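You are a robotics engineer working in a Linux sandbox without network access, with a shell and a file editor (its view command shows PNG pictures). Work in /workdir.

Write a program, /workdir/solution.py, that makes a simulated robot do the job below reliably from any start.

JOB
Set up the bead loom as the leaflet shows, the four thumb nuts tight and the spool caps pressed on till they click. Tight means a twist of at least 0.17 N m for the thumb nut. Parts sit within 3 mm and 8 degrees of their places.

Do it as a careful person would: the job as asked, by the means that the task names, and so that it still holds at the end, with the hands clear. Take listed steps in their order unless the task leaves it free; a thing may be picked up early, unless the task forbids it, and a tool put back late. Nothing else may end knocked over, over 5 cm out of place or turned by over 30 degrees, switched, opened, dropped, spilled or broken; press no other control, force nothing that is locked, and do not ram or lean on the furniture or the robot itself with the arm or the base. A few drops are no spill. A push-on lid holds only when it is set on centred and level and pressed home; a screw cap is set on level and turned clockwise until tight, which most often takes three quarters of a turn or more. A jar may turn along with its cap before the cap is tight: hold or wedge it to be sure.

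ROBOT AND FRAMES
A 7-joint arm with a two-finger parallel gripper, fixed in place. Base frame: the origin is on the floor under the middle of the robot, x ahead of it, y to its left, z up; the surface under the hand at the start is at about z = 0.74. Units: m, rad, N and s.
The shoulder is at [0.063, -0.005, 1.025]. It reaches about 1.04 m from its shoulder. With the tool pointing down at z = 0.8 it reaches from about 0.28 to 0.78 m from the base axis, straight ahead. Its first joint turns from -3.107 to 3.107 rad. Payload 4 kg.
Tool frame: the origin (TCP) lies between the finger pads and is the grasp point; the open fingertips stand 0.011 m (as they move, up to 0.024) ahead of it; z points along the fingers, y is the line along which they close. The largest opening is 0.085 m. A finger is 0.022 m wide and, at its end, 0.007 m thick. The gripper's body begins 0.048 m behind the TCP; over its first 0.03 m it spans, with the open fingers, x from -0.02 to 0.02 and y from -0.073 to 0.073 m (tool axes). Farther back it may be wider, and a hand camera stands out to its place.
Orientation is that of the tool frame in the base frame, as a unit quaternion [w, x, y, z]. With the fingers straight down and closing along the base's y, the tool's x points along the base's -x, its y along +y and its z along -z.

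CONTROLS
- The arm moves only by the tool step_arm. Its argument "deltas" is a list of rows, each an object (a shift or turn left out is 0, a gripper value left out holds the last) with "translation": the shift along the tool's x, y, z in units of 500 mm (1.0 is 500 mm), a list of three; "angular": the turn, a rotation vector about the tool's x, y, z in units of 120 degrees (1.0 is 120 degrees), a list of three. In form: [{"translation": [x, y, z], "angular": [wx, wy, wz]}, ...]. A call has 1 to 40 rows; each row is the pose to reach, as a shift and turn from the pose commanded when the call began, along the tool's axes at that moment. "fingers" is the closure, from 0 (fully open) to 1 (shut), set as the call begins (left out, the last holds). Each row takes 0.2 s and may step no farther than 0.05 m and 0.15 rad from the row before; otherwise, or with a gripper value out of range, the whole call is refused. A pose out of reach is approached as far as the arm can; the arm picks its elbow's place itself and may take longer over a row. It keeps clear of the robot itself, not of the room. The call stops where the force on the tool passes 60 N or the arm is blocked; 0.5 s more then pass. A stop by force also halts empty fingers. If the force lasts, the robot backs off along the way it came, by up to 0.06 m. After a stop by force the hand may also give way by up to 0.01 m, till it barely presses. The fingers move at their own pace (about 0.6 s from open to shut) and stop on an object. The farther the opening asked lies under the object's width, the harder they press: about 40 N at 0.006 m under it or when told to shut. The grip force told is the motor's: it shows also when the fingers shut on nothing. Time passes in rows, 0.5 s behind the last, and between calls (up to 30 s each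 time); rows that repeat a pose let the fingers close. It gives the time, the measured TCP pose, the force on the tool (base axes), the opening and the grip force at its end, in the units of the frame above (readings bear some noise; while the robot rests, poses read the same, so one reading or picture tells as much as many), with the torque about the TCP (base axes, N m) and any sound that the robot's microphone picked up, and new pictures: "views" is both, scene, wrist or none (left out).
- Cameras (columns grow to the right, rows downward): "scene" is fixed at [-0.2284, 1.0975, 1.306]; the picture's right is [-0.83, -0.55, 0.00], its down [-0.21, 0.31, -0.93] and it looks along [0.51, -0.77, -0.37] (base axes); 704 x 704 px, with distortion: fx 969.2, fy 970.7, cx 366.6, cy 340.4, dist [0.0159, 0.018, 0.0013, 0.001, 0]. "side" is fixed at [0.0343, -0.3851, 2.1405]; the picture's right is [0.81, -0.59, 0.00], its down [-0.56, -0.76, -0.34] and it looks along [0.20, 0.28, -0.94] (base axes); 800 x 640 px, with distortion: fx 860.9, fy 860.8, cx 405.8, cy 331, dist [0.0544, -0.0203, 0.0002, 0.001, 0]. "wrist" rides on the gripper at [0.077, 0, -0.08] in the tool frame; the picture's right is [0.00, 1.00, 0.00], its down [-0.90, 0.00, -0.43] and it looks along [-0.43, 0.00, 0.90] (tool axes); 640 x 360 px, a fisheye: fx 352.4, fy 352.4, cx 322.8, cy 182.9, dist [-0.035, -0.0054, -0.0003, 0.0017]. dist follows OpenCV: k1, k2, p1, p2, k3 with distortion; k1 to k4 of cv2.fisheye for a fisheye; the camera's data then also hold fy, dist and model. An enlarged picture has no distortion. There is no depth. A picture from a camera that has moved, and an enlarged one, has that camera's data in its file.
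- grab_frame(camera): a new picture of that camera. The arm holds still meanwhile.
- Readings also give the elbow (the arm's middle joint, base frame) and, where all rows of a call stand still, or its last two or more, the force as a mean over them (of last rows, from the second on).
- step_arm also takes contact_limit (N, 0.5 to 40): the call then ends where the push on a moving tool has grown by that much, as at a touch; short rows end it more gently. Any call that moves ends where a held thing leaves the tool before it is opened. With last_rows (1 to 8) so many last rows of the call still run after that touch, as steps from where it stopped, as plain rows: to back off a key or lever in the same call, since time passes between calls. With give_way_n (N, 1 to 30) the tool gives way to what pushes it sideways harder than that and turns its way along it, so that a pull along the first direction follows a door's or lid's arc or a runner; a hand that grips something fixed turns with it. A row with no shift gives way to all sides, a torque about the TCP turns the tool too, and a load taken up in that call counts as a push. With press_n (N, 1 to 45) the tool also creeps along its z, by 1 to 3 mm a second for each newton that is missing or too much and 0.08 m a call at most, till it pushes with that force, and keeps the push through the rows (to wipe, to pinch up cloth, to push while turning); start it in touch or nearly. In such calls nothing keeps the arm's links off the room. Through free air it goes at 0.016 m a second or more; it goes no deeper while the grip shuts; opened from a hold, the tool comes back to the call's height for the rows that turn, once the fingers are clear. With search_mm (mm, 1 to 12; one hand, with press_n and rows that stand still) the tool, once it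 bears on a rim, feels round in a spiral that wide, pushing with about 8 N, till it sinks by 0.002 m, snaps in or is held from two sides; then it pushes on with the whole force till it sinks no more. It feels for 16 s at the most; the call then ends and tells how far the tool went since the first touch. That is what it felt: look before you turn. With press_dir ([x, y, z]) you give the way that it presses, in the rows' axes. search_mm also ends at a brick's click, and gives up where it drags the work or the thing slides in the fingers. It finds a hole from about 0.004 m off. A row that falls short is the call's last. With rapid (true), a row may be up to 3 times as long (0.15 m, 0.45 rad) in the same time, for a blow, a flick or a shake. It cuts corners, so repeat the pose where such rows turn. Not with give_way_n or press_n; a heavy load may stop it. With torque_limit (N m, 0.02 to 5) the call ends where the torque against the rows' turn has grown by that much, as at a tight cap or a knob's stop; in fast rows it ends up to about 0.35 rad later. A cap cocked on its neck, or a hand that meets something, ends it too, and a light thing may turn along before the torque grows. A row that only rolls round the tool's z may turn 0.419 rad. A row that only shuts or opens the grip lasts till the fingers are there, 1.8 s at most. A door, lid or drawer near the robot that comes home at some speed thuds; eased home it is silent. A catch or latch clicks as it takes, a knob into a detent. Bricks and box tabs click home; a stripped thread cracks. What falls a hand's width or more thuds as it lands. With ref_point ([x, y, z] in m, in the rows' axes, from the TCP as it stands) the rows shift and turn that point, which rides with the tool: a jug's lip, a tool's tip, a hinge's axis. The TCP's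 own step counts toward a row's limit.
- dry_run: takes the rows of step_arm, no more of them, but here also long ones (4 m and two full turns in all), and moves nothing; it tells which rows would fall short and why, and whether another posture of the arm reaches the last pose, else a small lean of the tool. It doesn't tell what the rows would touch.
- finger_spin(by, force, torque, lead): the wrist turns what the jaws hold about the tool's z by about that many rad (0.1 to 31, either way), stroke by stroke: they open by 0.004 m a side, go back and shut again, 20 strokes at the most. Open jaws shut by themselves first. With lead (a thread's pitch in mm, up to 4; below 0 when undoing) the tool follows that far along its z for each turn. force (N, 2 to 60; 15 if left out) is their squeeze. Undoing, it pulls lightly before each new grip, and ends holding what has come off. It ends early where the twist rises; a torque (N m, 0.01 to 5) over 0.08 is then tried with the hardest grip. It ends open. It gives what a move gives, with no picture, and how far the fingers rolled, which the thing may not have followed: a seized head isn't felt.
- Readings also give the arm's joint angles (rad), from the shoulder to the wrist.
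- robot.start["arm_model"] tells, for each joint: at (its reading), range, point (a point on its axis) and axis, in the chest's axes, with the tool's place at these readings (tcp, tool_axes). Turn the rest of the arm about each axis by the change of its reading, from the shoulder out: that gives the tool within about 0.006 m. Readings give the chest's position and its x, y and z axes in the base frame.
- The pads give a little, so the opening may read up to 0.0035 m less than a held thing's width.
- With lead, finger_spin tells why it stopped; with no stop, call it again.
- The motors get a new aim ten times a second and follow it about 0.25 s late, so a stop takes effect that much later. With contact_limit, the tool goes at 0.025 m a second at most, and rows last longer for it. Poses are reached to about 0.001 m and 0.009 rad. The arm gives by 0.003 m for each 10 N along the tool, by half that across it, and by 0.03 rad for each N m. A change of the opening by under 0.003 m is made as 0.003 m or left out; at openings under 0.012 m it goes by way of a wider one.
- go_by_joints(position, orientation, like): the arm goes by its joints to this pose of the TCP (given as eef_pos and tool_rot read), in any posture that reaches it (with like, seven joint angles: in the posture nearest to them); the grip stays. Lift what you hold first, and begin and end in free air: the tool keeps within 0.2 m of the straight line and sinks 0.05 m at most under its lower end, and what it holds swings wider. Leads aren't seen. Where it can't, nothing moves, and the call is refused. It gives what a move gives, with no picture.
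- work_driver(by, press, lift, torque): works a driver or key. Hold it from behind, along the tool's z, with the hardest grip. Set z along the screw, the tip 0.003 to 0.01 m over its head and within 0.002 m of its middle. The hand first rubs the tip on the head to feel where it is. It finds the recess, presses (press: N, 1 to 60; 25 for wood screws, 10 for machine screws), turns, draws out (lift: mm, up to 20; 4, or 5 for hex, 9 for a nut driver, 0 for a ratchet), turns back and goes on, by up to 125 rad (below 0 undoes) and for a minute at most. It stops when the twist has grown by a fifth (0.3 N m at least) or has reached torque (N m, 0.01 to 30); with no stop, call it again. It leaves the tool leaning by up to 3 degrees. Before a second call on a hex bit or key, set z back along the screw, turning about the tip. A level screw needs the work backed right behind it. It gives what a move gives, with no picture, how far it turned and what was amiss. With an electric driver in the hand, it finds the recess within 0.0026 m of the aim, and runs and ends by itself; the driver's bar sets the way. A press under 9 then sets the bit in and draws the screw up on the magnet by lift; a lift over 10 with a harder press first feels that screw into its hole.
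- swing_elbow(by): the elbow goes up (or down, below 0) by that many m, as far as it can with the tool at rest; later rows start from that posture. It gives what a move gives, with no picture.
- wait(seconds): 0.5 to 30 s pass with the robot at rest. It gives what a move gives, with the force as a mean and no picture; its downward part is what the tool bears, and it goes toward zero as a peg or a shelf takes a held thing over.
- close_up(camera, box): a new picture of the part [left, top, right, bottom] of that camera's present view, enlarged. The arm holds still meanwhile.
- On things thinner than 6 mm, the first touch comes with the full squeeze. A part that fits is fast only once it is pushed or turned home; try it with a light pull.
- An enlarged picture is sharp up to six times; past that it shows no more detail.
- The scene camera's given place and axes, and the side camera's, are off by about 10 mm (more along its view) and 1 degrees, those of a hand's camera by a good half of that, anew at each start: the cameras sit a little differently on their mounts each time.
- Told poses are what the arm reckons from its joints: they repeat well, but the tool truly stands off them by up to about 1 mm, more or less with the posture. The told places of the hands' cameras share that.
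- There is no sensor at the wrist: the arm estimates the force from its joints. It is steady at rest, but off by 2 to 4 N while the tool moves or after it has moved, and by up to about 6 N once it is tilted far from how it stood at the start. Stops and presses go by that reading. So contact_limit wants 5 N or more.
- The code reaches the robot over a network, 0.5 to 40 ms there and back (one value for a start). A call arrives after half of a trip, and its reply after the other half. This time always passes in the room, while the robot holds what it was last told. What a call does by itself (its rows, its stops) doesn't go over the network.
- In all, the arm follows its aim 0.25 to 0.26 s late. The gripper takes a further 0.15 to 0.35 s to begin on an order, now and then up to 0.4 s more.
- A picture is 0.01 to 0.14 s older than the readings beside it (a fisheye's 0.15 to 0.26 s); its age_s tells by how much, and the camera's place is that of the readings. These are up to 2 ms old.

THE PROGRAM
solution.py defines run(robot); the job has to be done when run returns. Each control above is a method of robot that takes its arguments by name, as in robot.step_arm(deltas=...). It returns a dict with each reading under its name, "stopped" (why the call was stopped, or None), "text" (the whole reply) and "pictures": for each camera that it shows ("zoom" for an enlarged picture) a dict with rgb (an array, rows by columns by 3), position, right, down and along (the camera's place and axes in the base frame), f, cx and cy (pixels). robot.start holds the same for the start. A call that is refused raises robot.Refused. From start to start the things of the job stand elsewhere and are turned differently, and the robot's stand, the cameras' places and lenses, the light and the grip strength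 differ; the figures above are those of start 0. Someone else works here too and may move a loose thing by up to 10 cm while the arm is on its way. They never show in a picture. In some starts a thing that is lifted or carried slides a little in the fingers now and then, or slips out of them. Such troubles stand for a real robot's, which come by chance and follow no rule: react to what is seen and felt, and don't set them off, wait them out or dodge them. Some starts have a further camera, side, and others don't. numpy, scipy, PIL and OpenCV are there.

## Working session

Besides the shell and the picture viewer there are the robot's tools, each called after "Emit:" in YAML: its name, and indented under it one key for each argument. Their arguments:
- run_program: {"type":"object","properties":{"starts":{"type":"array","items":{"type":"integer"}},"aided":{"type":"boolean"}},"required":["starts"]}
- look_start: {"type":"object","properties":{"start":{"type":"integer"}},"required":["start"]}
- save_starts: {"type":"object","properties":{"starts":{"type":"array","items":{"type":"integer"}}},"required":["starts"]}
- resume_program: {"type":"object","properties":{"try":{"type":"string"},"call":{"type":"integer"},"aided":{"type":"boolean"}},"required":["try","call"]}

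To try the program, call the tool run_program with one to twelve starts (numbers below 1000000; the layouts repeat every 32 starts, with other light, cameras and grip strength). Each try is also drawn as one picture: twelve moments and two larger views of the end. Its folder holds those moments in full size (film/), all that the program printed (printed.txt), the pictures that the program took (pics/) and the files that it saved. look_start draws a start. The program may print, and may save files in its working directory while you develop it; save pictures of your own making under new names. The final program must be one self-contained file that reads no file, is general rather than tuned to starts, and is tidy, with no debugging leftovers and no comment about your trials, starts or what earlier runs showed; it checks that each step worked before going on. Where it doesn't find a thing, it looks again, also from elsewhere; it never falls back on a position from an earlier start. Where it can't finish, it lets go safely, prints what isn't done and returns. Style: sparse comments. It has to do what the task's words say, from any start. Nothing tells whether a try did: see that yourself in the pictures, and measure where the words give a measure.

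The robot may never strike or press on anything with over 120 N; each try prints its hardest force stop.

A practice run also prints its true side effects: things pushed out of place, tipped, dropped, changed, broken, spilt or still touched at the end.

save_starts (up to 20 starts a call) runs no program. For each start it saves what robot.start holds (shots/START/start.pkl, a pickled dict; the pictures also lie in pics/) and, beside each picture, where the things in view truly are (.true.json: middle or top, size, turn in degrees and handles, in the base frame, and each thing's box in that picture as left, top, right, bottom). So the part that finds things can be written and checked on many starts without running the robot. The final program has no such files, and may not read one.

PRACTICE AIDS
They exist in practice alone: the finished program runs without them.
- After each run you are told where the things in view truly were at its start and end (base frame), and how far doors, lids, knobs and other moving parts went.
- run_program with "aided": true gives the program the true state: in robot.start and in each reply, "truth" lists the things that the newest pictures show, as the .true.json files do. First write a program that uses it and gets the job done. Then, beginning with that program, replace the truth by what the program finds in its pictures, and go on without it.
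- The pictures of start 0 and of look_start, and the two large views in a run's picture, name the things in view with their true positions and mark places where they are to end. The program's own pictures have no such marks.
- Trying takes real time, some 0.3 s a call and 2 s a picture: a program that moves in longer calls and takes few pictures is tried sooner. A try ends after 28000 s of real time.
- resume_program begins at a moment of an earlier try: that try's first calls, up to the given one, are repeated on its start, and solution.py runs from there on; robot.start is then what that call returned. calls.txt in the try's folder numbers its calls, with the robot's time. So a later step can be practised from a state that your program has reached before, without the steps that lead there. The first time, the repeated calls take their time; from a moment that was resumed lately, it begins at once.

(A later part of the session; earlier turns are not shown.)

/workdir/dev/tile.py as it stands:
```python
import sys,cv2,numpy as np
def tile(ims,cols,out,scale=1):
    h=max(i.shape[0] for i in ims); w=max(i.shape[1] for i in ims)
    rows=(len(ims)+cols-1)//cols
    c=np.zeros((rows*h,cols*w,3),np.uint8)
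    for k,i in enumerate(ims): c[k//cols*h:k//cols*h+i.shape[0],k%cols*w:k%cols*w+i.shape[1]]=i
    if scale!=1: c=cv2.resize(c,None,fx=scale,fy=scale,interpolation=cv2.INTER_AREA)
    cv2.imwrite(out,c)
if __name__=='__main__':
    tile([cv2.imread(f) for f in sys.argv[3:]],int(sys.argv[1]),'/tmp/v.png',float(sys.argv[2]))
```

```bash
cd /workdir && sed -n 108,142p src/35_scene.py; cat dev/nutlab.py; cat /tmp/x.py; ls runs | tail -30; cat dev/lib.py
```

```text
BLACK_SPOOL = Kind('black spool', spool_shape('black'), 1, 'black', [(17, 26, 26)], [UP, ASIDE])
WHITE_SPOOL = Kind('white spool', spool_shape('pale'), 1, 'wood', [(37, 24, 24), (15, 36, 36)], [UP, ASIDE])
CAP = Kind('spool cap', cap_shape(), 2, 'yellow', [(13, 14, 14)], [UP, ASIDE], [EX * k / 4 for k in range(1, 8)])
TEAL_TIN = Kind('teal tin', tin_shape('teal'), 1, 'teal', [(26, 32, 32)], [UP, ASIDE], [EX])
RED_TIN = Kind('red tin', tin_shape('red'), 1, 'red', [(26, 32, 32)], [UP, ASIDE], [EX])
LARGE_KINDS, SMALL_KINDS = [CHEEK, ROLLER, BRIDGE, TEAL_TIN, RED_TIN], [NUT, BLACK_SPOOL, WHITE_SPOOL, CAP]
KINDS = LARGE_KINDS + SMALL_KINDS
BED_SHAPE, LEAFLET_SHAPE = bed_shape(), leaflet_shape()
ON_TABLE = looseness([0.03, 0.03, 1.5 * MM], [0.003, 0.003, 0.2])


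class Thing:
    def __init__(self, kind, pose):
        self.kind, self.shape, self.pose = kind, kind.shape, pose
        self.merit = self.colours = self.support = 0.0

    @property
    def place(self):
        return self.pose[:3, 3]


class Held(Thing):
    """A part between the fingers; its pose is in the tool frame."""

    def __init__(self, kind, pose, width):
        super().__init__(kind, pose)
        self.width = width


class Scene:
    """Where everything is: the table's front edge, the bed, the mats, the leaflet, the loose and the fitted parts."""

    def __init__(self, views):
        self.evidence, self.random = evidence_table(), np.random.default_rng(1)
        self.tone = commonest_tone(views)
class NutLab:
    def __init__(s, robot, path):
        s.robot = robot; s.job = restore(robot, path); s.arm = s.job.arm; s.arm.rest(); s.start = s.arm.tool.copy()
        s.start[2, 3] = (s.job.scene.bed @ HANDLING[NUT].seats[0] @ HANDLING[NUT].grasp)[2, 3]
    def yaw(s):
        r = s.robot.close_up(camera='wrist', box=[200, 100, 450, 300])
        t = min([t for t in r['truth'] if 'nut' in t['name']], key=lambda t: norm(np.array(t['centre'][:2]) - s.arm.tool[:2, 3]))
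        return t['yaw'] % 360, t['centre']
    def ready(s, depth, yaw=0.0):
        arm = s.arm
        if arm.opening < .03: arm.set_opening(0.036)
        goal = shifted(s.start, -depth * MM * EZ) @ frame(rot=turn(EZ * yaw))
        back = wrap(yaw_of(inv(arm.tool) @ goal) + 1) - 1
        if abs(back) > .2: arm.roll(back)
        arm.rest(); arm.line(goal, settle=1)
    def spin(s, by, n, **o):
        return s.arm.call('step_arm', deltas=[row_of([0, 0, 0], EZ * by * k / n) for k in range(1, n + 1)], **o)
    def stroke(s, tag, depth, by, n, yaw=0.0, **o):
        s.ready(depth, yaw); s.arm.set_opening(0.0); r = s.spin(by, n, **o)
        log(tag, 'd', depth, 'by', by, n, s.yaw(), 'z %.1f' % (s.arm.tool[2, 3] * 1e3), r['opening'], r['finger_force'], r['contact_force'], r['wrist_torque'][2])
class NutLab:
    def __init__(s, robot, path):
        s.robot = robot; s.job = restore(robot, path); s.arm = s.job.arm; s.arm.rest(); s.start = s.arm.tool.copy()
        s.start[2, 3] = (s.job.scene.bed @ HANDLING[NUT].seats[0] @ HANDLING[NUT].grasp)[2, 3]
    def yaw(s):
        r = s.robot.close_up(camera='wrist', box=[200, 100, 450, 300])
        t = min([t for t in r['truth'] if 'nut' in t['name']], key=lambda t: norm(np.array(t['centre'][:2]) - s.arm.tool[:2, 3]))
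        return t['yaw'] % 360, t['centre']
    def ready(s, depth, yaw=0.0):
        arm = s.arm
        if arm.opening < .03: arm.set_opening(0.036)
        goal = shifted(s.start, -depth * MM * EZ) @ frame(rot=turn(EZ * yaw))
        back = wrap(yaw_of(inv(arm.tool) @ goal) + 1) - 1
        if abs(back) > .2: arm.roll(back)
        arm.rest(); arm.line(goal, settle=1)
    def spin(s, by, n, **o):
        return s.arm.call('step_arm', deltas=[row_of([0, 0, 0], EZ * by * k / n) for k in range(1, n + 1)], **o)
    def stroke(s, tag, depth, by, n, yaw=0.0, **o):
        s.ready(depth, yaw); s.arm.set_opening(0.0); r = s.spin(by, n, **o)
        log(tag, 'd', depth, 'by', by, n, s.yaw(), 'z %.1f' % (s.arm.tool[2, 3] * 1e3), r['opening'], r['finger_force'], r['contact_force'], r['wrist_torque'][2])
def experiment(robot):
    L = NutLab(robot, '/workdir/runs/022_start0/state0527.pkl'); log(L.start[:3, 3], L.yaw(), yaw_of(L.start) / DEG); arm = L.arm
    L.stroke('run', 0, 1.15, 4)
    def slow(tag, n, **o):
        for block in range(n):
            T = []; Y = []
            for k in range(8):
                T.append(L.spin(0.03, 1, **o)['wrist_torque'][2])
                if k % 2: Y.append(int(L.yaw()[0]))
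            log(tag, arm.force, arm.reading['finger_force'], 'z %.1f' % (arm.tool[2, 3] * 1e3), Y, T, 'mean %.3f' % np.mean(T))
    L.ready(1.0, 1.3); slow('free', 4)
    L.ready(1.0, 1.3); arm.set_opening(0.0235); slow('weak', 4)
    L.ready(-16, 1.3); arm.set_opening(0.0)
    arm.line(shifted(L.start, 13 * MM * EZ) @ frame(rot=turn(EZ * 1.3)), settle=2)
    r = arm.call('step_arm', deltas=[{}] * 10, press_n=45); slow('top', 3, press_n=45)
    arm.line(shifted(arm.aim, 0.025 * EZ), 0.01); arm.set_opening(0.036); arm.roll(-.7); arm.rest(); arm.line(shifted(L.start, 0.02 * EZ) @ frame(rot=turn(EZ * 1.3)))
    L.ready(1.0, 1.3); arm.set_opening(0.0); slow('strong', 4)
    L.ready(1.0, 2.3); arm.set_opening(0.0)
    for block in range(3):
        T = []; Y = []
        for k in range(8):
            T.append(L.spin(-0.03, 1)['wrist_torque'][2])
            if k % 2: Y.append(int(L.yaw()[0]))
        log('undo', Y, T, 'mean %.3f' % np.mean(T))
    L.ready(0)
011_start24
012_start28
013_start28
014_start28
015_start28
016_start28
017_start28
018_start0
018_start1
018_start2
018_start28
018_start3
018_start4
019_start28
020_start28
021_start28
022_start0
022_start2
022_start28
022_start4
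023_start0
024_start0
025_start28
026_start28
027_start0
028_start28
029_start28
030_start28
031_start28
032_start0
import sys,glob,pickle,os
sys.path.insert(0,'/workdir/dev')
exec(compile(''.join(open(f).read() for f in sorted(glob.glob('/workdir/src/*.py'))),'src','exec'))
from tile import tile
def start(k): return pickle.load(open(f'/workdir/shots/{k}/start.pkl','rb'))
def draw(view,shape,pose,im=None,col=(0,255,0),others=(),reach=.5):
    im=view.rgb[...,::-1].copy() if im is None else im
    m=match_edges(view,shape,pose,reach*MM,others)
    if m is None: return im
    for p,n,c,o in zip(m['pixels'],m['normals'],m['clear'],m['offsets']):
        t=n[::-1]*[1,-1]*1.5
        good=c>.5 and abs(o)<max(.35*MM,m['pixel'])
        cv2.line(im,tuple(((p-t)*16).astype(int).tolist()),tuple(((p+t)*16).astype(int).tolist()),col if good else (0,0,255),1,cv2.LINE_AA,4)
    return im
class Rig:
    def __init__(s): s.fix=np.eye(4); s.mount=np.eye(4)
    @property
    def eye(s): return s.mount@s.fix
def survey(k):
    f=sorted(glob.glob(f'/workdir/runs/*_start{k}/survey.pkl'))[-1]
    d=pickle.load(open(f,'rb')); rig=Rig(); views=[]
    for s in d['shots']:
        v=View(dict(s['pic'],rgb=cv2.imdecode(s['png'],1)),rig); v.tag=s['tag']; v.truth=s['truth']; v.hand=hand_shape(s['opening']); v.told_tool=s['tool']; views.append(v)
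    m=np.mean([inv(v.told_tool)@v.told for v in views],0); u,_,w=np.linalg.svd(m[:3,:3]); rig.mount=frame(m[:3,3],u@w)
    return rig,views,d['start']
def ortho(views,z=.745,res=.001,x0=.15,x1=1.05,y0=-.7,y1=.7):
    X,Y=np.meshgrid(np.arange(x1,x0,-res),np.arange(y1,y0,-res),indexing='ij'); P=np.stack([X,Y,0*X+z],-1)
    best=np.full(X.shape,9.); out=np.zeros(X.shape+(3,),np.uint8)
    for v in views:
        px=v.project(P); ok=v.inside(px,2)
        ok[ok]=~v.hidden(P[ok],[])
        d=norm(P[...,:2]-v.pose[:2,3]); ok&=d<best; best[ok]=d[ok]; out[ok]=sample(v.rgb,px[ok])
    return out
def calibrated(k):
    rig,views,st=survey(k); rig.fix,P=pickle.load(open('/workdir/dev/cal.pkl','rb'))[k]
    return rig,views,st,P
def kind_of(n): return next(k for k in KINDS if all(w in n.split() for w in k.name.split()))
def load_scene(k):
    rig,views,st=survey(k); d=pickle.load(open(f'/workdir/dev/scene{k}.pkl','rb')); rig.fix=d['fix']
    S=Scene(views[:2]); S.__dict__.update(d['scene']); S.mats=[(mat_shape(w),p) for w,p in d['mats']]
    S.loose=[Thing(kind_of(n),p) for n,p in d['loose']]
    return rig,views,st,S
def crops(views,place,things,r=.045,size=250,others=()):
    out=[]
    for v in views:
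        c=v.project(place); h=r*v.f/apply(inv(v.pose),place)[2]; s=size/(2*h)
        im=cv2.warpAffine(v.rgb[...,::-1],np.array([[s,0,size/2-s*c[0]],[0,s,size/2-s*c[1]]]),(size,size),flags=cv2.INTER_CUBIC)
        for t in things:
            m=match_edges(v,t.shape,t.pose,.5*MM,others)
            if m is None: continue
            for p,cl,o in zip((m['pixels']-c)*s+size/2,m['clear'],m['offsets']):
                cv2.circle(im,tuple(p.round().astype(int).tolist()),0,(0,255,0) if cl>.5 and abs(o)<max(.35*MM,m['pixel']) else (0,0,255),-1)
        out.append(im)
    while len(out)<6: out.append(np.zeros((size,size,3),np.uint8))
    return np.hstack(out[:6])
```

View /workdir/start0/pics/000_scene.png

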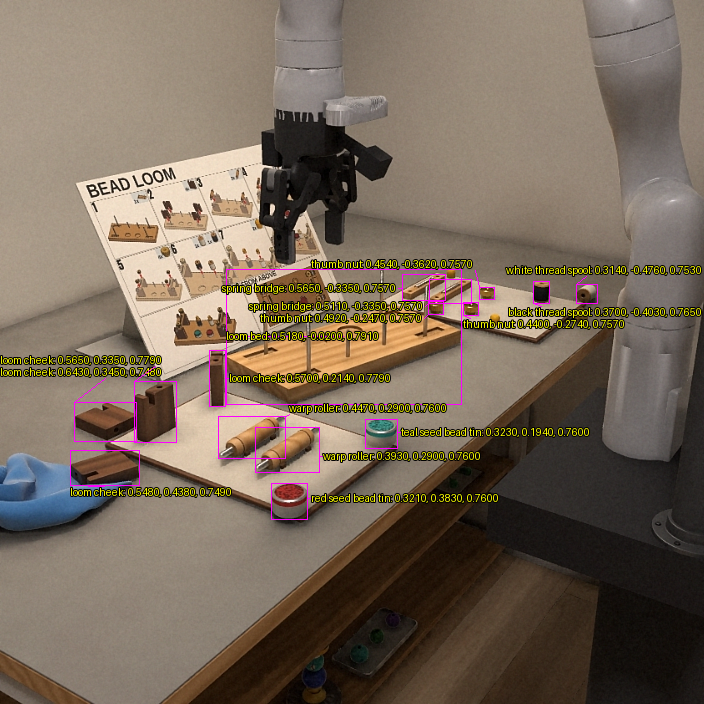

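```bash
cd /workdir && ls runs/022_start0/state* runs/022_start28/state* runs/022_start2/state* runs/022_start4/state* | tr '\n' ' '; echo; tail -32 runs/022_start0/log.txt | cut -c1-200; echo; grep -n "top\|strong\|weak\|free\|undo" runs/032_start0/log.txt | cut -c1-220
```

```text
runs/022_start0/state0058.pkl runs/022_start0/state0088.pkl runs/022_start0/state0119.pkl runs/022_start0/state0136.pkl runs/022_start0/state0155.pkl runs/022_start0/state0186.pkl runs/022_start0/state0206.pkl runs/022_start0/state0223.pkl runs/022_start0/state0255.pkl runs/022_start0/state0328.pkl runs/022_start0/state0358.pkl runs/022_start0/state0388.pkl runs/022_start0/state0423.pkl runs/022_start0/state0453.pkl runs/022_start0/state0521.pkl runs/022_start0/state0527.pkl runs/022_start0/state0533.pkl runs/022_start0/state0534.pkl runs/022_start0/state0564.pkl runs/022_start0/state0645.pkl runs/022_start0/state0676.pkl runs/022_start0/state0757.pkl runs/022_start0/state0775.pkl runs/022_start0/state0805.pkl runs/022_start0/state0886.pkl runs/022_start0/state0917.pkl runs/022_start0/state0934.pkl runs/022_start2/state0058.pkl runs/022_start2/state0094.pkl runs/022_start2/state0124.pkl runs/022_start28/state0057.pkl runs/022_start28/state0086.pkl runs/022_start28/state0119.pkl runs/022_start28/state0149.pkl runs/022_start28/state0179.pkl runs/022_start28/state0207.pkl runs/022_start28/state0237.pkl runs/022_start28/state0266.pkl runs/022_start28/state0296.pkl runs/022_start28/state0326.pkl runs/022_start28/state0394.pkl runs/022_start28/state0400.pkl runs/022_start28/state0406.pkl runs/022_start28/state0407.pkl runs/022_start28/state0438.pkl runs/022_start28/state0519.pkl runs/022_start28/state0550.pkl runs/022_start28/state0721.pkl runs/022_start28/state0752.pkl runs/022_start28/state0911.pkl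 runs/022_start28/state0941.pkl runs/022_start4/state0055.pkl 
960 1491 slide True off (-0.5 0.0 0.3)(-0.2 -0.3 -0.3) F (-0.7 -0.6 5.1)
966 1497 XX inspect Trouble('the white spool is not where it was')
966 1497 Traceback (most recent call last):
  File "solution.py", line 2121, in run
    try: experiment(P)
         ~~~~~~~~~~^^^
  File "solution.py", line 2124, in experiment
    def experiment(robot): real_run(robot)
                           ~~~~~~~~^^^^^^^
  File "solution.py", line 2023, in run
    Job(robot).work()
    ~~~~~~~~~~~~~~~^^
  File "solution.py", line 2012, in work
    self.advance(self.next_kind())
    ~~~~~~~~~~~~^^^^^^^^^^^^^^^^^^
  File "solution.py", line 2060, in g
    try: r = f(*a, **k)
             ~^^^^^^^^^
  File "solution.py", line 2002, in advance
    self.fit_held(seats)
    ~~~~~~~~~~~~~^^^^^^^
  File "solution.py", line 1902, in fit_held
    return self.inspect(self.let_go())
           ~~~~~~~~~~~~^^^^^^^^^^^^^^^
  File "solution.py", line 2060, in g
    try: r = f(*a, **k)
             ~^^^^^^^^^
  File "solution.py", line 1762, in inspect
    raise Trouble(f'the {thing.kind.name} is not where it was')
<run_path>.Trouble: the white spool is not where it was

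966 1497 cpu 122

3:20 812 free [-0.1  0.1 -3.2] 0.2 z 860.9 [179, 179, 179, 179] [-0.03, -0.06, -0.09, -0.1, -0.04, -0.08, -0.19, -0.14] mean -0.091
4:32 818 free [ 0.2 -1.5 -2.5] 0.0 z 861.0 [179, 179, 179, 179] [-0.22, -0.16, -0.09, -0.16, -0.06, -0.15, -0.11, -0.1] mean -0.131
5:44 824 free [-0.6 -1.1 -1.9] 0.1 z 860.7 [179, 179, 179, 179] [-0.2, -0.09, -0.14, -0.17, -0.15, -0.1, -0.1, 0.02] mean -0.116
6:56 829 free [-0.6 -0.5 -2.8] 0.0 z 860.7 [179, 179, 179, 179] [-0.13, -0.11, -0.29, -0.14, -0.12, -0.17, -0.18, -0.15] mean -0.161
7:72 840 weak [ 0.7  1.3 -2.2] 38.1 z 860.6 [176, 172, 169, 166] [-0.22, -0.14, -0.05, -0.08, -0.08, -0.03, -0.03, -0.09] mean -0.090
8:84 846 weak [ 1.   3.7 -2.2] 38.2 z 860.6 [162, 159, 155, 152] [-0.04, -0.03, -0.07, 0.03, 0.16, 0.09, 0.11, 0.02] mean 0.034
9:96 851 weak [-1.3  2.9 -2.2] 37.9 z 860.5 [149, 146, 145, 144] [-0.01, 0.12, -0.03, 0.09, 0.25, 0.14, 0.11, 0.1] mean 0.096
10:98 853    ! step_arm stopped in row 1: the held thing left the tool; the commanded pose is now the measured one F [0.3, -1.5, -1.6] w 0.0248
11:108 858 weak [-0.2 -1.6 -1.5] 38.5 z 861.6 [144, 144, 142, 141] [-0.08, -0.16, -0.05, 0.11, 0.17, 0.12, 0.11, 0.16] mean 0.048
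12:127 874 top [-9.9 -6.8 45.8] 29.9 z 871.5 [140, 140, 139, 139] [0.3, 0.17, 0.2, 0.23, 0.04, 0.13, 0.18, 0.11] mean 0.170
13:139 880 top [-10.1  -8.1  45.4] 30.4 z 871.4 [138, 138, 138, 135] [0.29, 0.27, 0.27, 0.11, 0.31, 0.13, 0.29, 0.32] mean 0.249
14:151 886 top [-8.4 -8.  43.5] 29.8 z 871.3 [133, 131, 131, 131] [0.35, 0.33, 0.37, 0.17, 0.18, 0.27, 0.17, 0.25] mean 0.261
15:171 900 strong [-3.2  4.  -0.9] 40.0 z 860.6 [130, 130, 130, 130] [0.3, 0.27, 0.17, 0.18, 0.18, 0.13, 0.21, 0.13] mean 0.196
16:183 906 strong [-1.2  3.2 -1.8] 40.1 z 860.2 [130, 129, 129, 129] [0.15, 0.18, 0.33, 0.29, 0.28, 0.17, 0.2, 0.19] mean 0.224
17:195 912 strong [ 0.5  3.4 -1.6] 39.8 z 860.1 [129, 128, 128, 128] [0.21, 0.07, 0.08, 0.2, 0.01, 0.03, 0.05, 0.03] mean 0.085
18:207 918 strong [ 0.2  3.1 -1.2] 39.8 z 860.1 [128, 128, 128, 127] [0.06, 0.09, 0.23, 0.35, 0.31, 0.37, 0.35, 0.07] mean 0.229
19:222 927 undo [128, 128, 128, 129] [-0.26, -0.48, -0.36, -0.46, -0.38, -0.39, -0.32, -0.3] mean -0.369
20:234 933 undo [129, 130, 130, 130] [-0.33, -0.39, -0.42, -0.48, -0.59, -0.47, -0.41, -0.47] mean -0.445
21:246 939 undo [131, 131, 131, 131] [-0.34, -0.37, -0.27, -0.27, -0.33, -0.35, -0.23, -0.36] mean -0.315
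```

```bash
cd /workdir && grep -h "SEAT" runs/022_start*/log.txt | grep -i "nut\|spool" | cut -c1-200; grep -h "torque\|twist" runs/022_start*/log.txt | cut -c1-220; grep -h "slide" runs/022_start0/log.txt; sed -n '/^453/,/^540/p' runs/022_start0/log.txt | cut -c1-160
```

```text
453 665 inspect thumb nut (500.7 104.7 844.9) tilt 1 moved (0.8 0.3 0.3) sup 0.82 SEAT (-0.0 0.1 5.8) True
564 847 inspect thumb nut (597.6 78.8 844.8) tilt 0 moved (0.3 0.0 0.1) sup 0.83 SEAT (-0.1 -0.1 5.6) True
676 1028 inspect thumb nut (537.7 -142.7 844.7) tilt 1 moved (0.9 -0.1 0.1) sup 0.77 SEAT (0.1 -0.8 5.6) True
805 1242 inspect thumb nut (441.3 -116.3 845.0) tilt 1 moved (0.9 0.3 0.8) sup 0.82 SEAT (0.3 0.2 5.9) True
917 1425 inspect black spool (469.9 -41.6 779.7) tilt 0 moved (1.0 0.3 0.7) sup 0.62 SEAT (-0.0 0.2 -0.2) True
326 459 inspect thumb nut (321.4 90.0 844.4) tilt 0 moved (0.5 0.3 0.1) sup 0.82 SEAT (-0.2 0.2 5.3) True
438 649 inspect thumb nut (547.5 -18.9 843.9) tilt 1 moved (0.3 0.5 0.0) sup 0.86 SEAT (0.2 0.1 5.4) True
550 836 inspect thumb nut (551.8 81.4 843.3) tilt 0 moved (0.1 0.4 -0.6) sup 0.87 SEAT (0.2 0.2 5.4) True
752 1135 inspect thumb nut (317.8 -8.8 843.4) tilt 1 moved (-0.2 0.3 -1.2) sup 0.78 SEAT (-0.1 -0.2 5.7) True
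941 1406 inspect black spool (467.8 -4.9 779.9) tilt 0 moved (0.8 0.2 0.7) sup 0.69 SEAT (-0.1 0.0 0.5) True
531 805    ! step_arm stopped in row 7: the torque grew by the amount asked; the commanded pose is now the measured one F [-1.9, -0.5, -2.1] w 0.0248
642 986    ! step_arm stopped in row 5: the torque grew by the amount asked; the commanded pose is now the measured one F [-1.2, -1.5, -1.8] w 0.0248
754 1172    ! step_arm stopped in row 7: the torque grew by the amount asked; the commanded pose is now the measured one F [-1.3, -0.6, -1.0] w 0.0244
883 1381    ! step_arm stopped in row 7: the torque grew by the amount asked; the commanded pose is now the measured one F [-1.5, 0.5, -2.2] w 0.0248
404 600    ! step_arm stopped in row 7: the torque grew by the amount asked; the commanded pose is now the measured one F [0.7, 1.4, 1.2] w 0.0248
82 115 slide True off (-0.5 0.1 0.2)(-0.1 0.6 0.5) F (-1.2 -0.5 4.1)
112 157 slide True off (-0.4 0.2 0.7)(-0.1 -0.0 -0.1) F (-0.1 0.5 3.0)
180 271 slide True off (-0.9 -0.1 -2.0)(-0.4 0.5 0.1) F (-0.7 0.0 0.7)
248 381 slide True off (-1.6 1.2 0.7)(0.1 0.2 0.3) F (0.6 0.7 -0.3)
297 458 slide False off (0.4 0.1 -2.4)(-0.0 -0.6 -0.0) F (-1.1 -0.3 5.6)
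322 496 slide True off (-0.1 0.1 -1.8)(0.0 0.2 0.2) F (-0.2 -0.2 -0.9)
352 537 slide True off (0.5 0.0 0.5)(0.1 0.5 0.1) F (0.1 -0.5 4.6)
382 578 slide True off (0.2 -0.6 0.3)(-0.0 -0.2 -0.0) F (-1.9 -1.0 2.1)
417 622 slide True off (0.0 -0.2 1.3)(-0.1 0.4 -0.3) F (-2.3 1.1 2.1)
447 659 slide True off (-0.8 -0.3 -5.6)(-0.1 0.7 0.0) F (0.2 1.5 6.1)
558 841 slide True off (-0.6 0.1 -5.8)(-0.0 0.5 -0.2) F (-1.7 0.7 2.5)
670 1021 slide True off (-0.4 -0.2 -5.7)(-0.2 0.3 0.2) F (-0.5 0.2 5.9)
799 1235 slide True off (-0.8 0.3 -5.2)(-0.1 0.8 0.2) F (-2.9 -1.0 4.9)
911 1419 slide True off (-0.7 -0.2 0.6)(0.2 0.1 -0.2) F (0.4 1.1 3.8)
960 1491 slide True off (-0.5 0.0 0.3)(-0.2 -0.3 -0.3) F (-0.7 -0.6 5.1)
453 665 confirm thumb nut sup 0.82 col 0.32
453 665 bed (0.2 0.3 0.1)(0.0 -0.0 -0.1) sup 0.89
453 665 inspect thumb nut (500.7 104.7 844.9) tilt 1 moved (0.8 0.3 0.3) sup 0.82 SEAT (-0.0 0.1 5.8) True
453 665 -- done thumb nut 8
459 676 roll 3.01 of 3.00 z 865.7 q (0.9 1.3 -0.7) F [-3.  -5.1 -2.3] T 0.04 39.8
461 681 turned 3.0
465 687 roll 3.01 of 3.00 z 865.5 q (0.9 1.3 -0.7) F [-3.6  2.1 -1.8] T -0.19 40.3
467 692 turned 6.0
471 698 roll 3.00 of 3.00 z 865.7 q (0.9 1.3 -0.7) F [-0.4  2.5 -1.8] T -0.17 39.5
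473 702 turned 9.0
477 708 roll 3.01 of 3.00 z 865.3 q (0.9 1.3 -0.7) F [-2.4  1.2 -1.7] T -0.14 40.0
479 713 turned 12.0
483 720 roll 3.00 of 3.00 z 863.5 q (0.9 1.3 -0.7) F [-0.8  2.2 -3.4] T -0.11 40.6
485 724 turned 15.0
489 730 roll 3.00 of 3.00 z 864.6 q (0.9 1.3 -0.7) F [-2.1  2.6 -1. ] T -0.14 39.6
491 734 turned 18.0
495 740 roll 3.00 of 3.00 z 863.2 q (0.9 1.3 -0.7) F [-2.2  1.6 -2.5] T 0.03 39.3
497 744 turned 21.0
501 750 roll 3.00 of 3.00 z 863.6 q (0.9 1.3 -0.7) F [-3.3 -0.7 -3.2] T -0.07 39.8
503 755 turned 24.0
507 761 roll 3.00 of 3.00 z 862.8 q (0.9 1.3 -0.7) F [-3.9  1.1 -1.6] T -0.08 39.8
509 766 turned 27.0
513 772 roll 3.01 of 3.00 z 862.1 q (0.9 1.3 -0.7) F [-3.7  1.4 -2.4] T 0.0 39.7
515 776 turned 30.0
519 784 roll 3.01 of 3.00 z 861.8 q (0.9 1.3 -0.7) F [-2.6  2.5 -1.8] T -0.03 39.4
521 788 turned 33.0
525 795 roll 3.01 of 3.00 z 861.5 q (0.9 1.3 -0.7) F [-2.6  0.  -1.5] T -0.01 39.5
527 799 turned 36.0
531 805    ! step_arm stopped in row 7: the torque grew by the amount asked; the commanded pose is now the measured one F [-1.9, -0.5, -2.1] w 0.0248
531 805 roll 1.98 of 3.00 z 861.0 q (0.6 0.5 -0.1) F [-1.9 -0.5 -2.1] T -0.35 39.2
533 808 turned 38.0
534 809 -- done thumb nut 9
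535 812    ! swing_elbow out of reach, approached as far as the arm can: row 1 F [0.4, -0.7, -3.9] w 0.0363
539 818 inspect thumb nut (441.2 -274.1 756.7) tilt 0 moved (-0.6 -0.1 0.3) sup 0.84 
545 827 pick True lean 0 fit w 24.4/25.8 F 31.5 q3 0.26
550 832 held (-0.6 -0.0 0.0)(0.0 0.2 -0.0) sup 0.83
550 832 bed (0.2 0.4 -0.4)(0.0 0.0 -0.0) sup 0.82
556 840    ! step_arm stopped in row 8: the force on the tool changed by as much as was asked; the commanded pose now lies on the row's line, as far along as th
558 841 held (-0.2 -0.0 -0.0)(0.0 0.8 -0.0) sup 0.83
558 841 slide True off (-0.6 0.1 -5.8)(-0.0 0.5 -0.2) F (-1.7 0.7 2.5)
564 847 confirm thumb nut sup 0.83 col 0.34
564 847 bed (-0.2 0.2 0.3)(0.0 -0.0 -0.1) sup 0.88
564 847 inspect thumb nut (597.6 78.8 844.8) tilt 0 moved (0.3 0.0 0.1) sup 0.83 SEAT (-0.1 -0.1 5.6) True
564 847 -- done thumb nut 9
570 858 roll 3.00 of 3.00 z 865.9 q (0.9 1.0 -0.9) F [-0.5 -1.2 -2.4] T -0.16 39.7
572 862 turned 3.0
576 869 roll 3.00 of 3.00 z 865.9 q (0.9 1.1 -0.9) F [-5.2 -2.6 -1.9] T -0.06 40.0
578 873 turned 6.0
582 880 roll 3.01 of 3.00 z 865.5 q (0.9 1.1 -0.9) F [-4.3 -1.7 -1.1] T -0.14 40.1
584 884 turned 9.0
588 891 roll 3.01 of 3.00 z 864.9 q (0.9 1.1 -0.9) F [-1.9 -1.4 -2.4] T -0.08 39.5
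590 895 turned 12.0
594 901 roll 3.00 of 3.00 z 864.2 q (0.9 1.1 -0.9) F [-2.6 -2.6 -2. ] T -0.12 39.8
596 906 turned 15.0
600 912 roll 3.01 of 3.00 z 864.0 q (0.9 1.1 -0.9) F [-3.4 -1.4 -2.4] T -0.11 39.9
602 916 turned 18.0
606 923 roll 3.01 of 3.00 z 863.6 q (0.9 1.1 -0.9) F [-3.1  0.6 -3.1] T -0.15 39.4
608 927 turned 21.0
612 934 roll 3.00 of 3.00 z 862.8 q (0.9 1.1 -0.9) F [-1.5 -2.3 -1.9] T -0.14 39.6
614 938 turned 24.0
618 944 roll 3.00 of 3.00 z 862.1 q (0.9 1.1 -0.9) F [-3.3 -0.4 -2.5] T -0.05 39.2
620 948 turned 27.0
624 954 roll 3.00 of 3.00 z 862.4 q (0.9 1.1 -0.9) F [-1.4  3.1 -1.5] T -0.13 40.2
626 958 turned 30.0
630 964 roll 3.00 of 3.00 z 861.7 q (0.9 1.1 -0.9) F [-0.6 -1.  -2.2] T -0.09 40.5
632 969 turned 33.0
636 976 roll 3.00 of 3.00 z 861.4 q (0.9 1.1 -0.9) F [ 1.   0.7 -2.5] T -0.19 39.7
638 980 turned 36.0
642 986    ! step_arm stopped in row 5: the torque grew by the amount asked; the commanded pose is now the measured one F [-1.2, -1.5, -1.8] w 0.0248
642 986 roll 1.71 of 3.00 z 861.4 q (0.7 0.1 -0.2) F [-1.2 -1.5 -1.8] T -0.34 39.4
644 989 turned 37.8
645 991 -- done thumb nut 10
646 994    ! swing_elbow out of reach, approached as far as the arm can: row 1 F [0.1, -0.7, -2.1] w 0.0357
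650 1000 inspect thumb nut (493.3 -246.6 756.6) tilt 2 moved (-0.5 -0.3 -0.4) sup 0.84 
656 1008 pick True lean 2 fit w 24.8/25.8 F 34.5 q3 0.18
661 1011 held (-0.7 -0.0 0.0)(0.0 -1.1 0.0) sup 0.83
661 1011 bed (0.1 -0.1 -0.3)(-0.0 0.0 -0.0) sup 0.81
670 1021 held (0.0 0.0 -0.1)(0.0 0.5 0.0) sup 0.82
670 1021 slide True off (-0.4 -0.2 -5.7)(-0.2 0.3 0.2) F (-0.5 0.2 5.9)
676 1028 confirm thumb nut sup 0.77 col 0.16
676 1028 bed (0.4 0.4 0.2)(-0.0 0.0 -0.3) sup 0.52
676 1028 inspect thumb nut (537.7 -142.7 844.7) tilt 1 moved (0.9 -0.1 0.1) sup 0.77 SEAT (0.1 -0.8 5.6) True
676 1028 -- done thumb nut 10
682 1040 roll 3.00 of 3.00 z 866.1 q (0.9 1.1 -0.8) F [-0.2 -1.3 -2.6] T -0.12 39.9
684 1045 turned 3.0
688 1052 roll 3.01 of 3.00 z 866.4 q (0.9 1.1 -0.8) F [-3.2  1.4 -1.3] T -0.13 39.9
690 1056 turned 6.0
694 1063 roll 3.01 of 3.00 z 865.9 q (0.9 1.1 -0.8) F [ 0.8 -1.4 -1.9] T -0.17 39.8
696 1067 turned 9.0
700 1074 roll 3.01 of 3.00 z 864.5 q (0.9 1.1 -0.8) F [-2.7 -2.3 -2.9] T -0.12 40.4
702 1078 turned 12.0
706 1086 roll 3.00 of 3.00 z 864.0 q (0.9 1.1 -0.8) F [-1.8 -2.1 -2.8] T -0.16 39.9
708 1090 turned 15.0
712 1097 roll 3.00 of 3.00 z 863.3 q (0.9 1.1 -0.8) F [-1.5 -4.3 -1.8] T -0.15 39.3
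714 1102 turned 18.0
718 1109 roll 3.01 of 3.00 z 863.8 q (0.9 1.1 -0.8) F [-3.1 -4.1 -2.2] T -0.15 39.8
720 1113 turned 21.0
724 1119 roll 3.00 of 3.00 z 862.7 q (0.9 1.1 -0.8) F [-3.  -3.2 -1.2] T -0.14 40.4
726 1124 turned 24.0
730 1130 roll 3.00 of 3.00 z 862.0 q (0.9 1.1 -0.8) F [-2.1 -3.5 -2.1] T -0.01 39.8
732 1134 turned 27.0
736 1140 roll 3.00 of 3.00 z 862.4 q (0.9 1.1 -0.8) F [-1.5 -1.5 -2.1] T -0.09 39.8
738 1144 turned 30.0
742 1150 roll 3.01 of 3.00 z 861.8 q (0.9 1.1 -0.8) F [-3.7 -3.9 -3. ] T -0.1 39.9
744 1155 turned 33.1
748 1162 roll 3.01 of 3.00 z 860.6 q (0.9 1.1 -0.8) F [-2.6 -3.2 -1.5] T -0.12 40.2
750 1166 turned 36.1
754 1172    ! step_arm stopped in row 7: the torque grew by the amount asked; the commanded pose is now the measured one F [-1.3, -0.6, -1.0] w 0.0244
754 1172 roll 1.95 of 3.00 z 860.9 q (0.6 0.3 -0.2) F [-1.3 -0.6 -1. ] T -0.32 39.4
756 1176 turned 38.0
757 1177 -- done thumb nut 11
758 1181    ! swing_elbow out of reach, approached as far as the arm can: row 1 F [0.5, -1.0, -2.3] w 0.0357
762 1187 inspect thumb nut (284.1 -363.7 751.1) tilt 65 moved (-0.6 0.8 -0.3) sup 0.81 
768 1197 pick True lean 25 down w 24.4/25.8 F 30.5 q3 -0.44
770 1198 held (-0.8 0.0 0.3)(-0.0 1.0 0.0) sup 0.76
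775 1208 set down (422.1 -337.7 758.1) tilt 9 lean 32
775 1208 -- done thumb nut 11
779 1213 inspect thumb nut (424.8 -337.5 757.1) tilt 0 moved (2.7 0.2 -1.0) sup 0.80 
785 1221 pick True lean 0 fit w 24.8/25.8 F 30.9 q3 0.13
790 1225 held (0.0 -0.0 0.2)(0.1 0.7 -0.0) sup 0.86
790 1225 bed (-0.1 -0.2 0.1)(0.0 -0.0 0.2) sup 0.85
799 1235 held (-0.0 0.0 -0.1)(0.0 0.5 -0.0) sup 0.85
799 1235 slide True off (-0.8 0.3 -5.2)(-0.1 0.8 0.2) F (-2.9 -1.0 4.9)
805 1242 confirm thumb nut sup 0.82 col 0.42
805 1242 bed (0.3 -0.1 0.1)(-0.0 0.0 0.1) sup 0.97
805 1242 inspect thumb nut (441.3 -116.3 845.0) tilt 1 moved (0.9 0.3 0.8) sup 0.82 SEAT (0.3 0.2 5.9) True
805 1242 -- done thumb nut 11
811 1253 roll 3.01 of 3.00 z 866.0 q (0.9 1.4 -0.5) F [-5.6 -1.  -1.9] T -0.08 39.2
813 1258 turned 3.0
817 1264 roll 3.00 of 3.00 z 865.7 q (0.9 1.4 -0.5) F [-3.5 -0.7 -2.4] T -0.09 39.9
819 1268 turned 6.0
823 1274 roll 3.01 of 3.00 z 865.2 q (0.9 1.4 -0.5) F [-5.3 -3.9 -2. ] T -0.06 39.4
825 1280 turned 9.0
829 1286 roll 3.01 of 3.00 z 864.0 q (0.9 1.4 -0.5) F [-5.7 -5.1 -2.7] T -0.21 40.0
831 1291 turned 12.0
835 1297 roll 3.01 of 3.00 z 864.1 q (0.9 1.4 -0.5) F [-4.3 -4.2 -2.7] T -0.1 39.6
837 1301 turned 15.0
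841 1308 roll 3.01 of 3.00 z 863.8 q (0.9 1.4 -0.5) F [-5.  -2.1 -1.9] T -0.15 39.2
843 1312 turned 18.1
847 1318 roll 3.01 of 3.00 z 862.7 q (0.9 1.4 -0.5) F [-2.2 -3.7 -3.1] T -0.12 39.0
849 1322 turned 21.1
853 1328 roll 3.00 of 3.00 z 862.8 q (0.9 1.4 -0.5) F [-3.7 -0.3 -2.8] T -0.23 40.1
855 1332 turned 24.1
859 1338 roll 3.00 of 3.00 z 862.1 q (0.9 1.4 -0.5) F [-3.5 -4.  -2.8] T -0.18 39.7
861 1343 turned 27.1
865 1349 roll 3.00 of 3.00 z 861.9 q (0.9 1.4 -0.5) F [-3.3 -3.7 -1.7] T -0.18 40.0
867 1354 turned 30.1
871 1360 roll 3.01 of 3.00 z 862.0 q (0.9 1.4 -0.5) F [-4.1 -2.3 -2.3] T -0.06 39.8
873 1364 turned 33.1
877 1372 roll 2.99 of 3.00 z 860.6 q (0.9 1.4 -0.5) F [-3.7  0.8 -1.8] T -0.21 39.4
879 1376 turned 36.1
883 1381    ! step_arm stopped in row 7: the torque grew by the amount asked; the commanded pose is now the measured one F [-1.5, 0.5, -2.2] w 0.0248
883 1381 roll 1.99 of 3.00 z 861.1 q (0.5 0.7 0.0) F [-1.5  0.5 -2.2] T -0.49 39.6
885 1384 turned 38.1
886 1386 -- done thumb nut 12
887 1388    ! swing_elbow out of reach, approached as far as the arm can: row 1 F [0.2, -0.4, -2.3] w 0.0357
891 1394 inspect black spool (371.7 -402.9 765.1) tilt 1 moved (-0.6 0.5 0.4) sup 0.79 
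897 1402 pick True lean 1 fit w 25.6/26.5 F 30.6 q3 0.38
902 1407 held (-0.6 0.0 0.4)(0.1 0.1 0.0) sup 0.81
902 1407 bed (-0.2 0.4 0.5)(-0.1 -0.0 -0.3) sup 0.85
911 1419 held (-0.4 -0.1 0.3)(0.1 -0.1 0.0) sup 0.83
911 1419 slide True off (-0.7 -0.2 0.6)(0.2 0.1 -0.2) F (0.4 1.1 3.8)
917 1425 confirm black spool sup 0.62 col 0.29
917 1425 bed (0.6 0.3 0.4)(0.0 -0.1 0.0) sup 0.78
917 1425 inspect black spool (469.9 -41.6 779.7) tilt 0 moved (1.0 0.3 0.7) sup 0.62 SEAT (-0.0 0.2 -0.2) True
917 1425 -- done black spool 12
917 1425 -- done black spool 13
921 1433 inspect white spool (315.7 -475.9 752.4) tilt 90 moved (-0.5 0.5 -0.3) sup 0.80 
927 1444 pick True lean 51 down w 25.6/26.5 F 30.9 q3 0.26
929 1445 held (0.1 -0.0 -0.3)(0.0 -0.7 -0.0) sup 0.82
934 1456 set down (401.4 -523.2 756.5) tilt 0 lean 39
934 1456 -- done white spool 13
935 1458    ! swing_elbow out of reach, approached as far as the arm can: row 1 F [-1.7, -3.2, -1.0] w 0.0336
939 1463 inspect white spool (401.3 -522.7 756.2) tilt 0 moved (-0.1 0.6 -0.2) sup 0.73 
945 1472 pick True lean 0 fit w 25.6/26.5 F 38.5 q3 0.07
951 1479 held (-0.5 0.0 0.4)(0.1 -0.0 0.0) sup 0.77
951 1479 bed (-0.6 -0.1 -0.5)(0.0 -0.0 -0.0) sup 0.85
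960 1491 held (-0.4 -0.0 0.2)(0.0 -0.2 -0.0) sup 0.77
960 1491 slide True off (-0.5 0.0 0.3)(-0.2 -0.3 -0.3) F (-0.7 -0.6 5.1)
966 1497 XX inspect Trouble('the white spool is not where it was')
966 1497 Traceback (most recent call last):
  File "solution.py", line 2121, in run
    try: experiment(P)
         ~~~~~~~~~~^^^
  File "solution.py", line 2124, in experiment
    def experiment(robot): real_run(robot)
                           ~~~~~~~~^^^^^^^
  File "solution.py", line 2023, in run
    Job(robot).work()
    ~~~~~~~~~~~~~~~^^
  File "solution.py", line 2012, in work
    self.advance(self.next_kind())
    ~~~~~~~~~~~~^^^^^^^^^^^^^^^^^^
  File "solution.py", line 2060, in g
    try: r = f(*a, **k)
             ~^^^^^^^^^
  File "solution.py", line 2002, in advance
    self.fit_held(seats)
    ~~~~~~~~~~~~~^^^^^^^
  File "solution.py", line 1902, in fit_held
    return self.inspect(self.let_go())
           ~~~~~~~~~~~~^^^^^^^^^^^^^^^
  File "solution.py", line 2060, in g
    try: r = f(*a, **k)
             ~^^^^^^^^^
  File "solution.py", line 1762, in inspect
    raise Trouble(f'the {thing.kind.name} is not where it was')
<run_path>.Trouble: the white spool is not where it was

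966 1497 cpu 122
```

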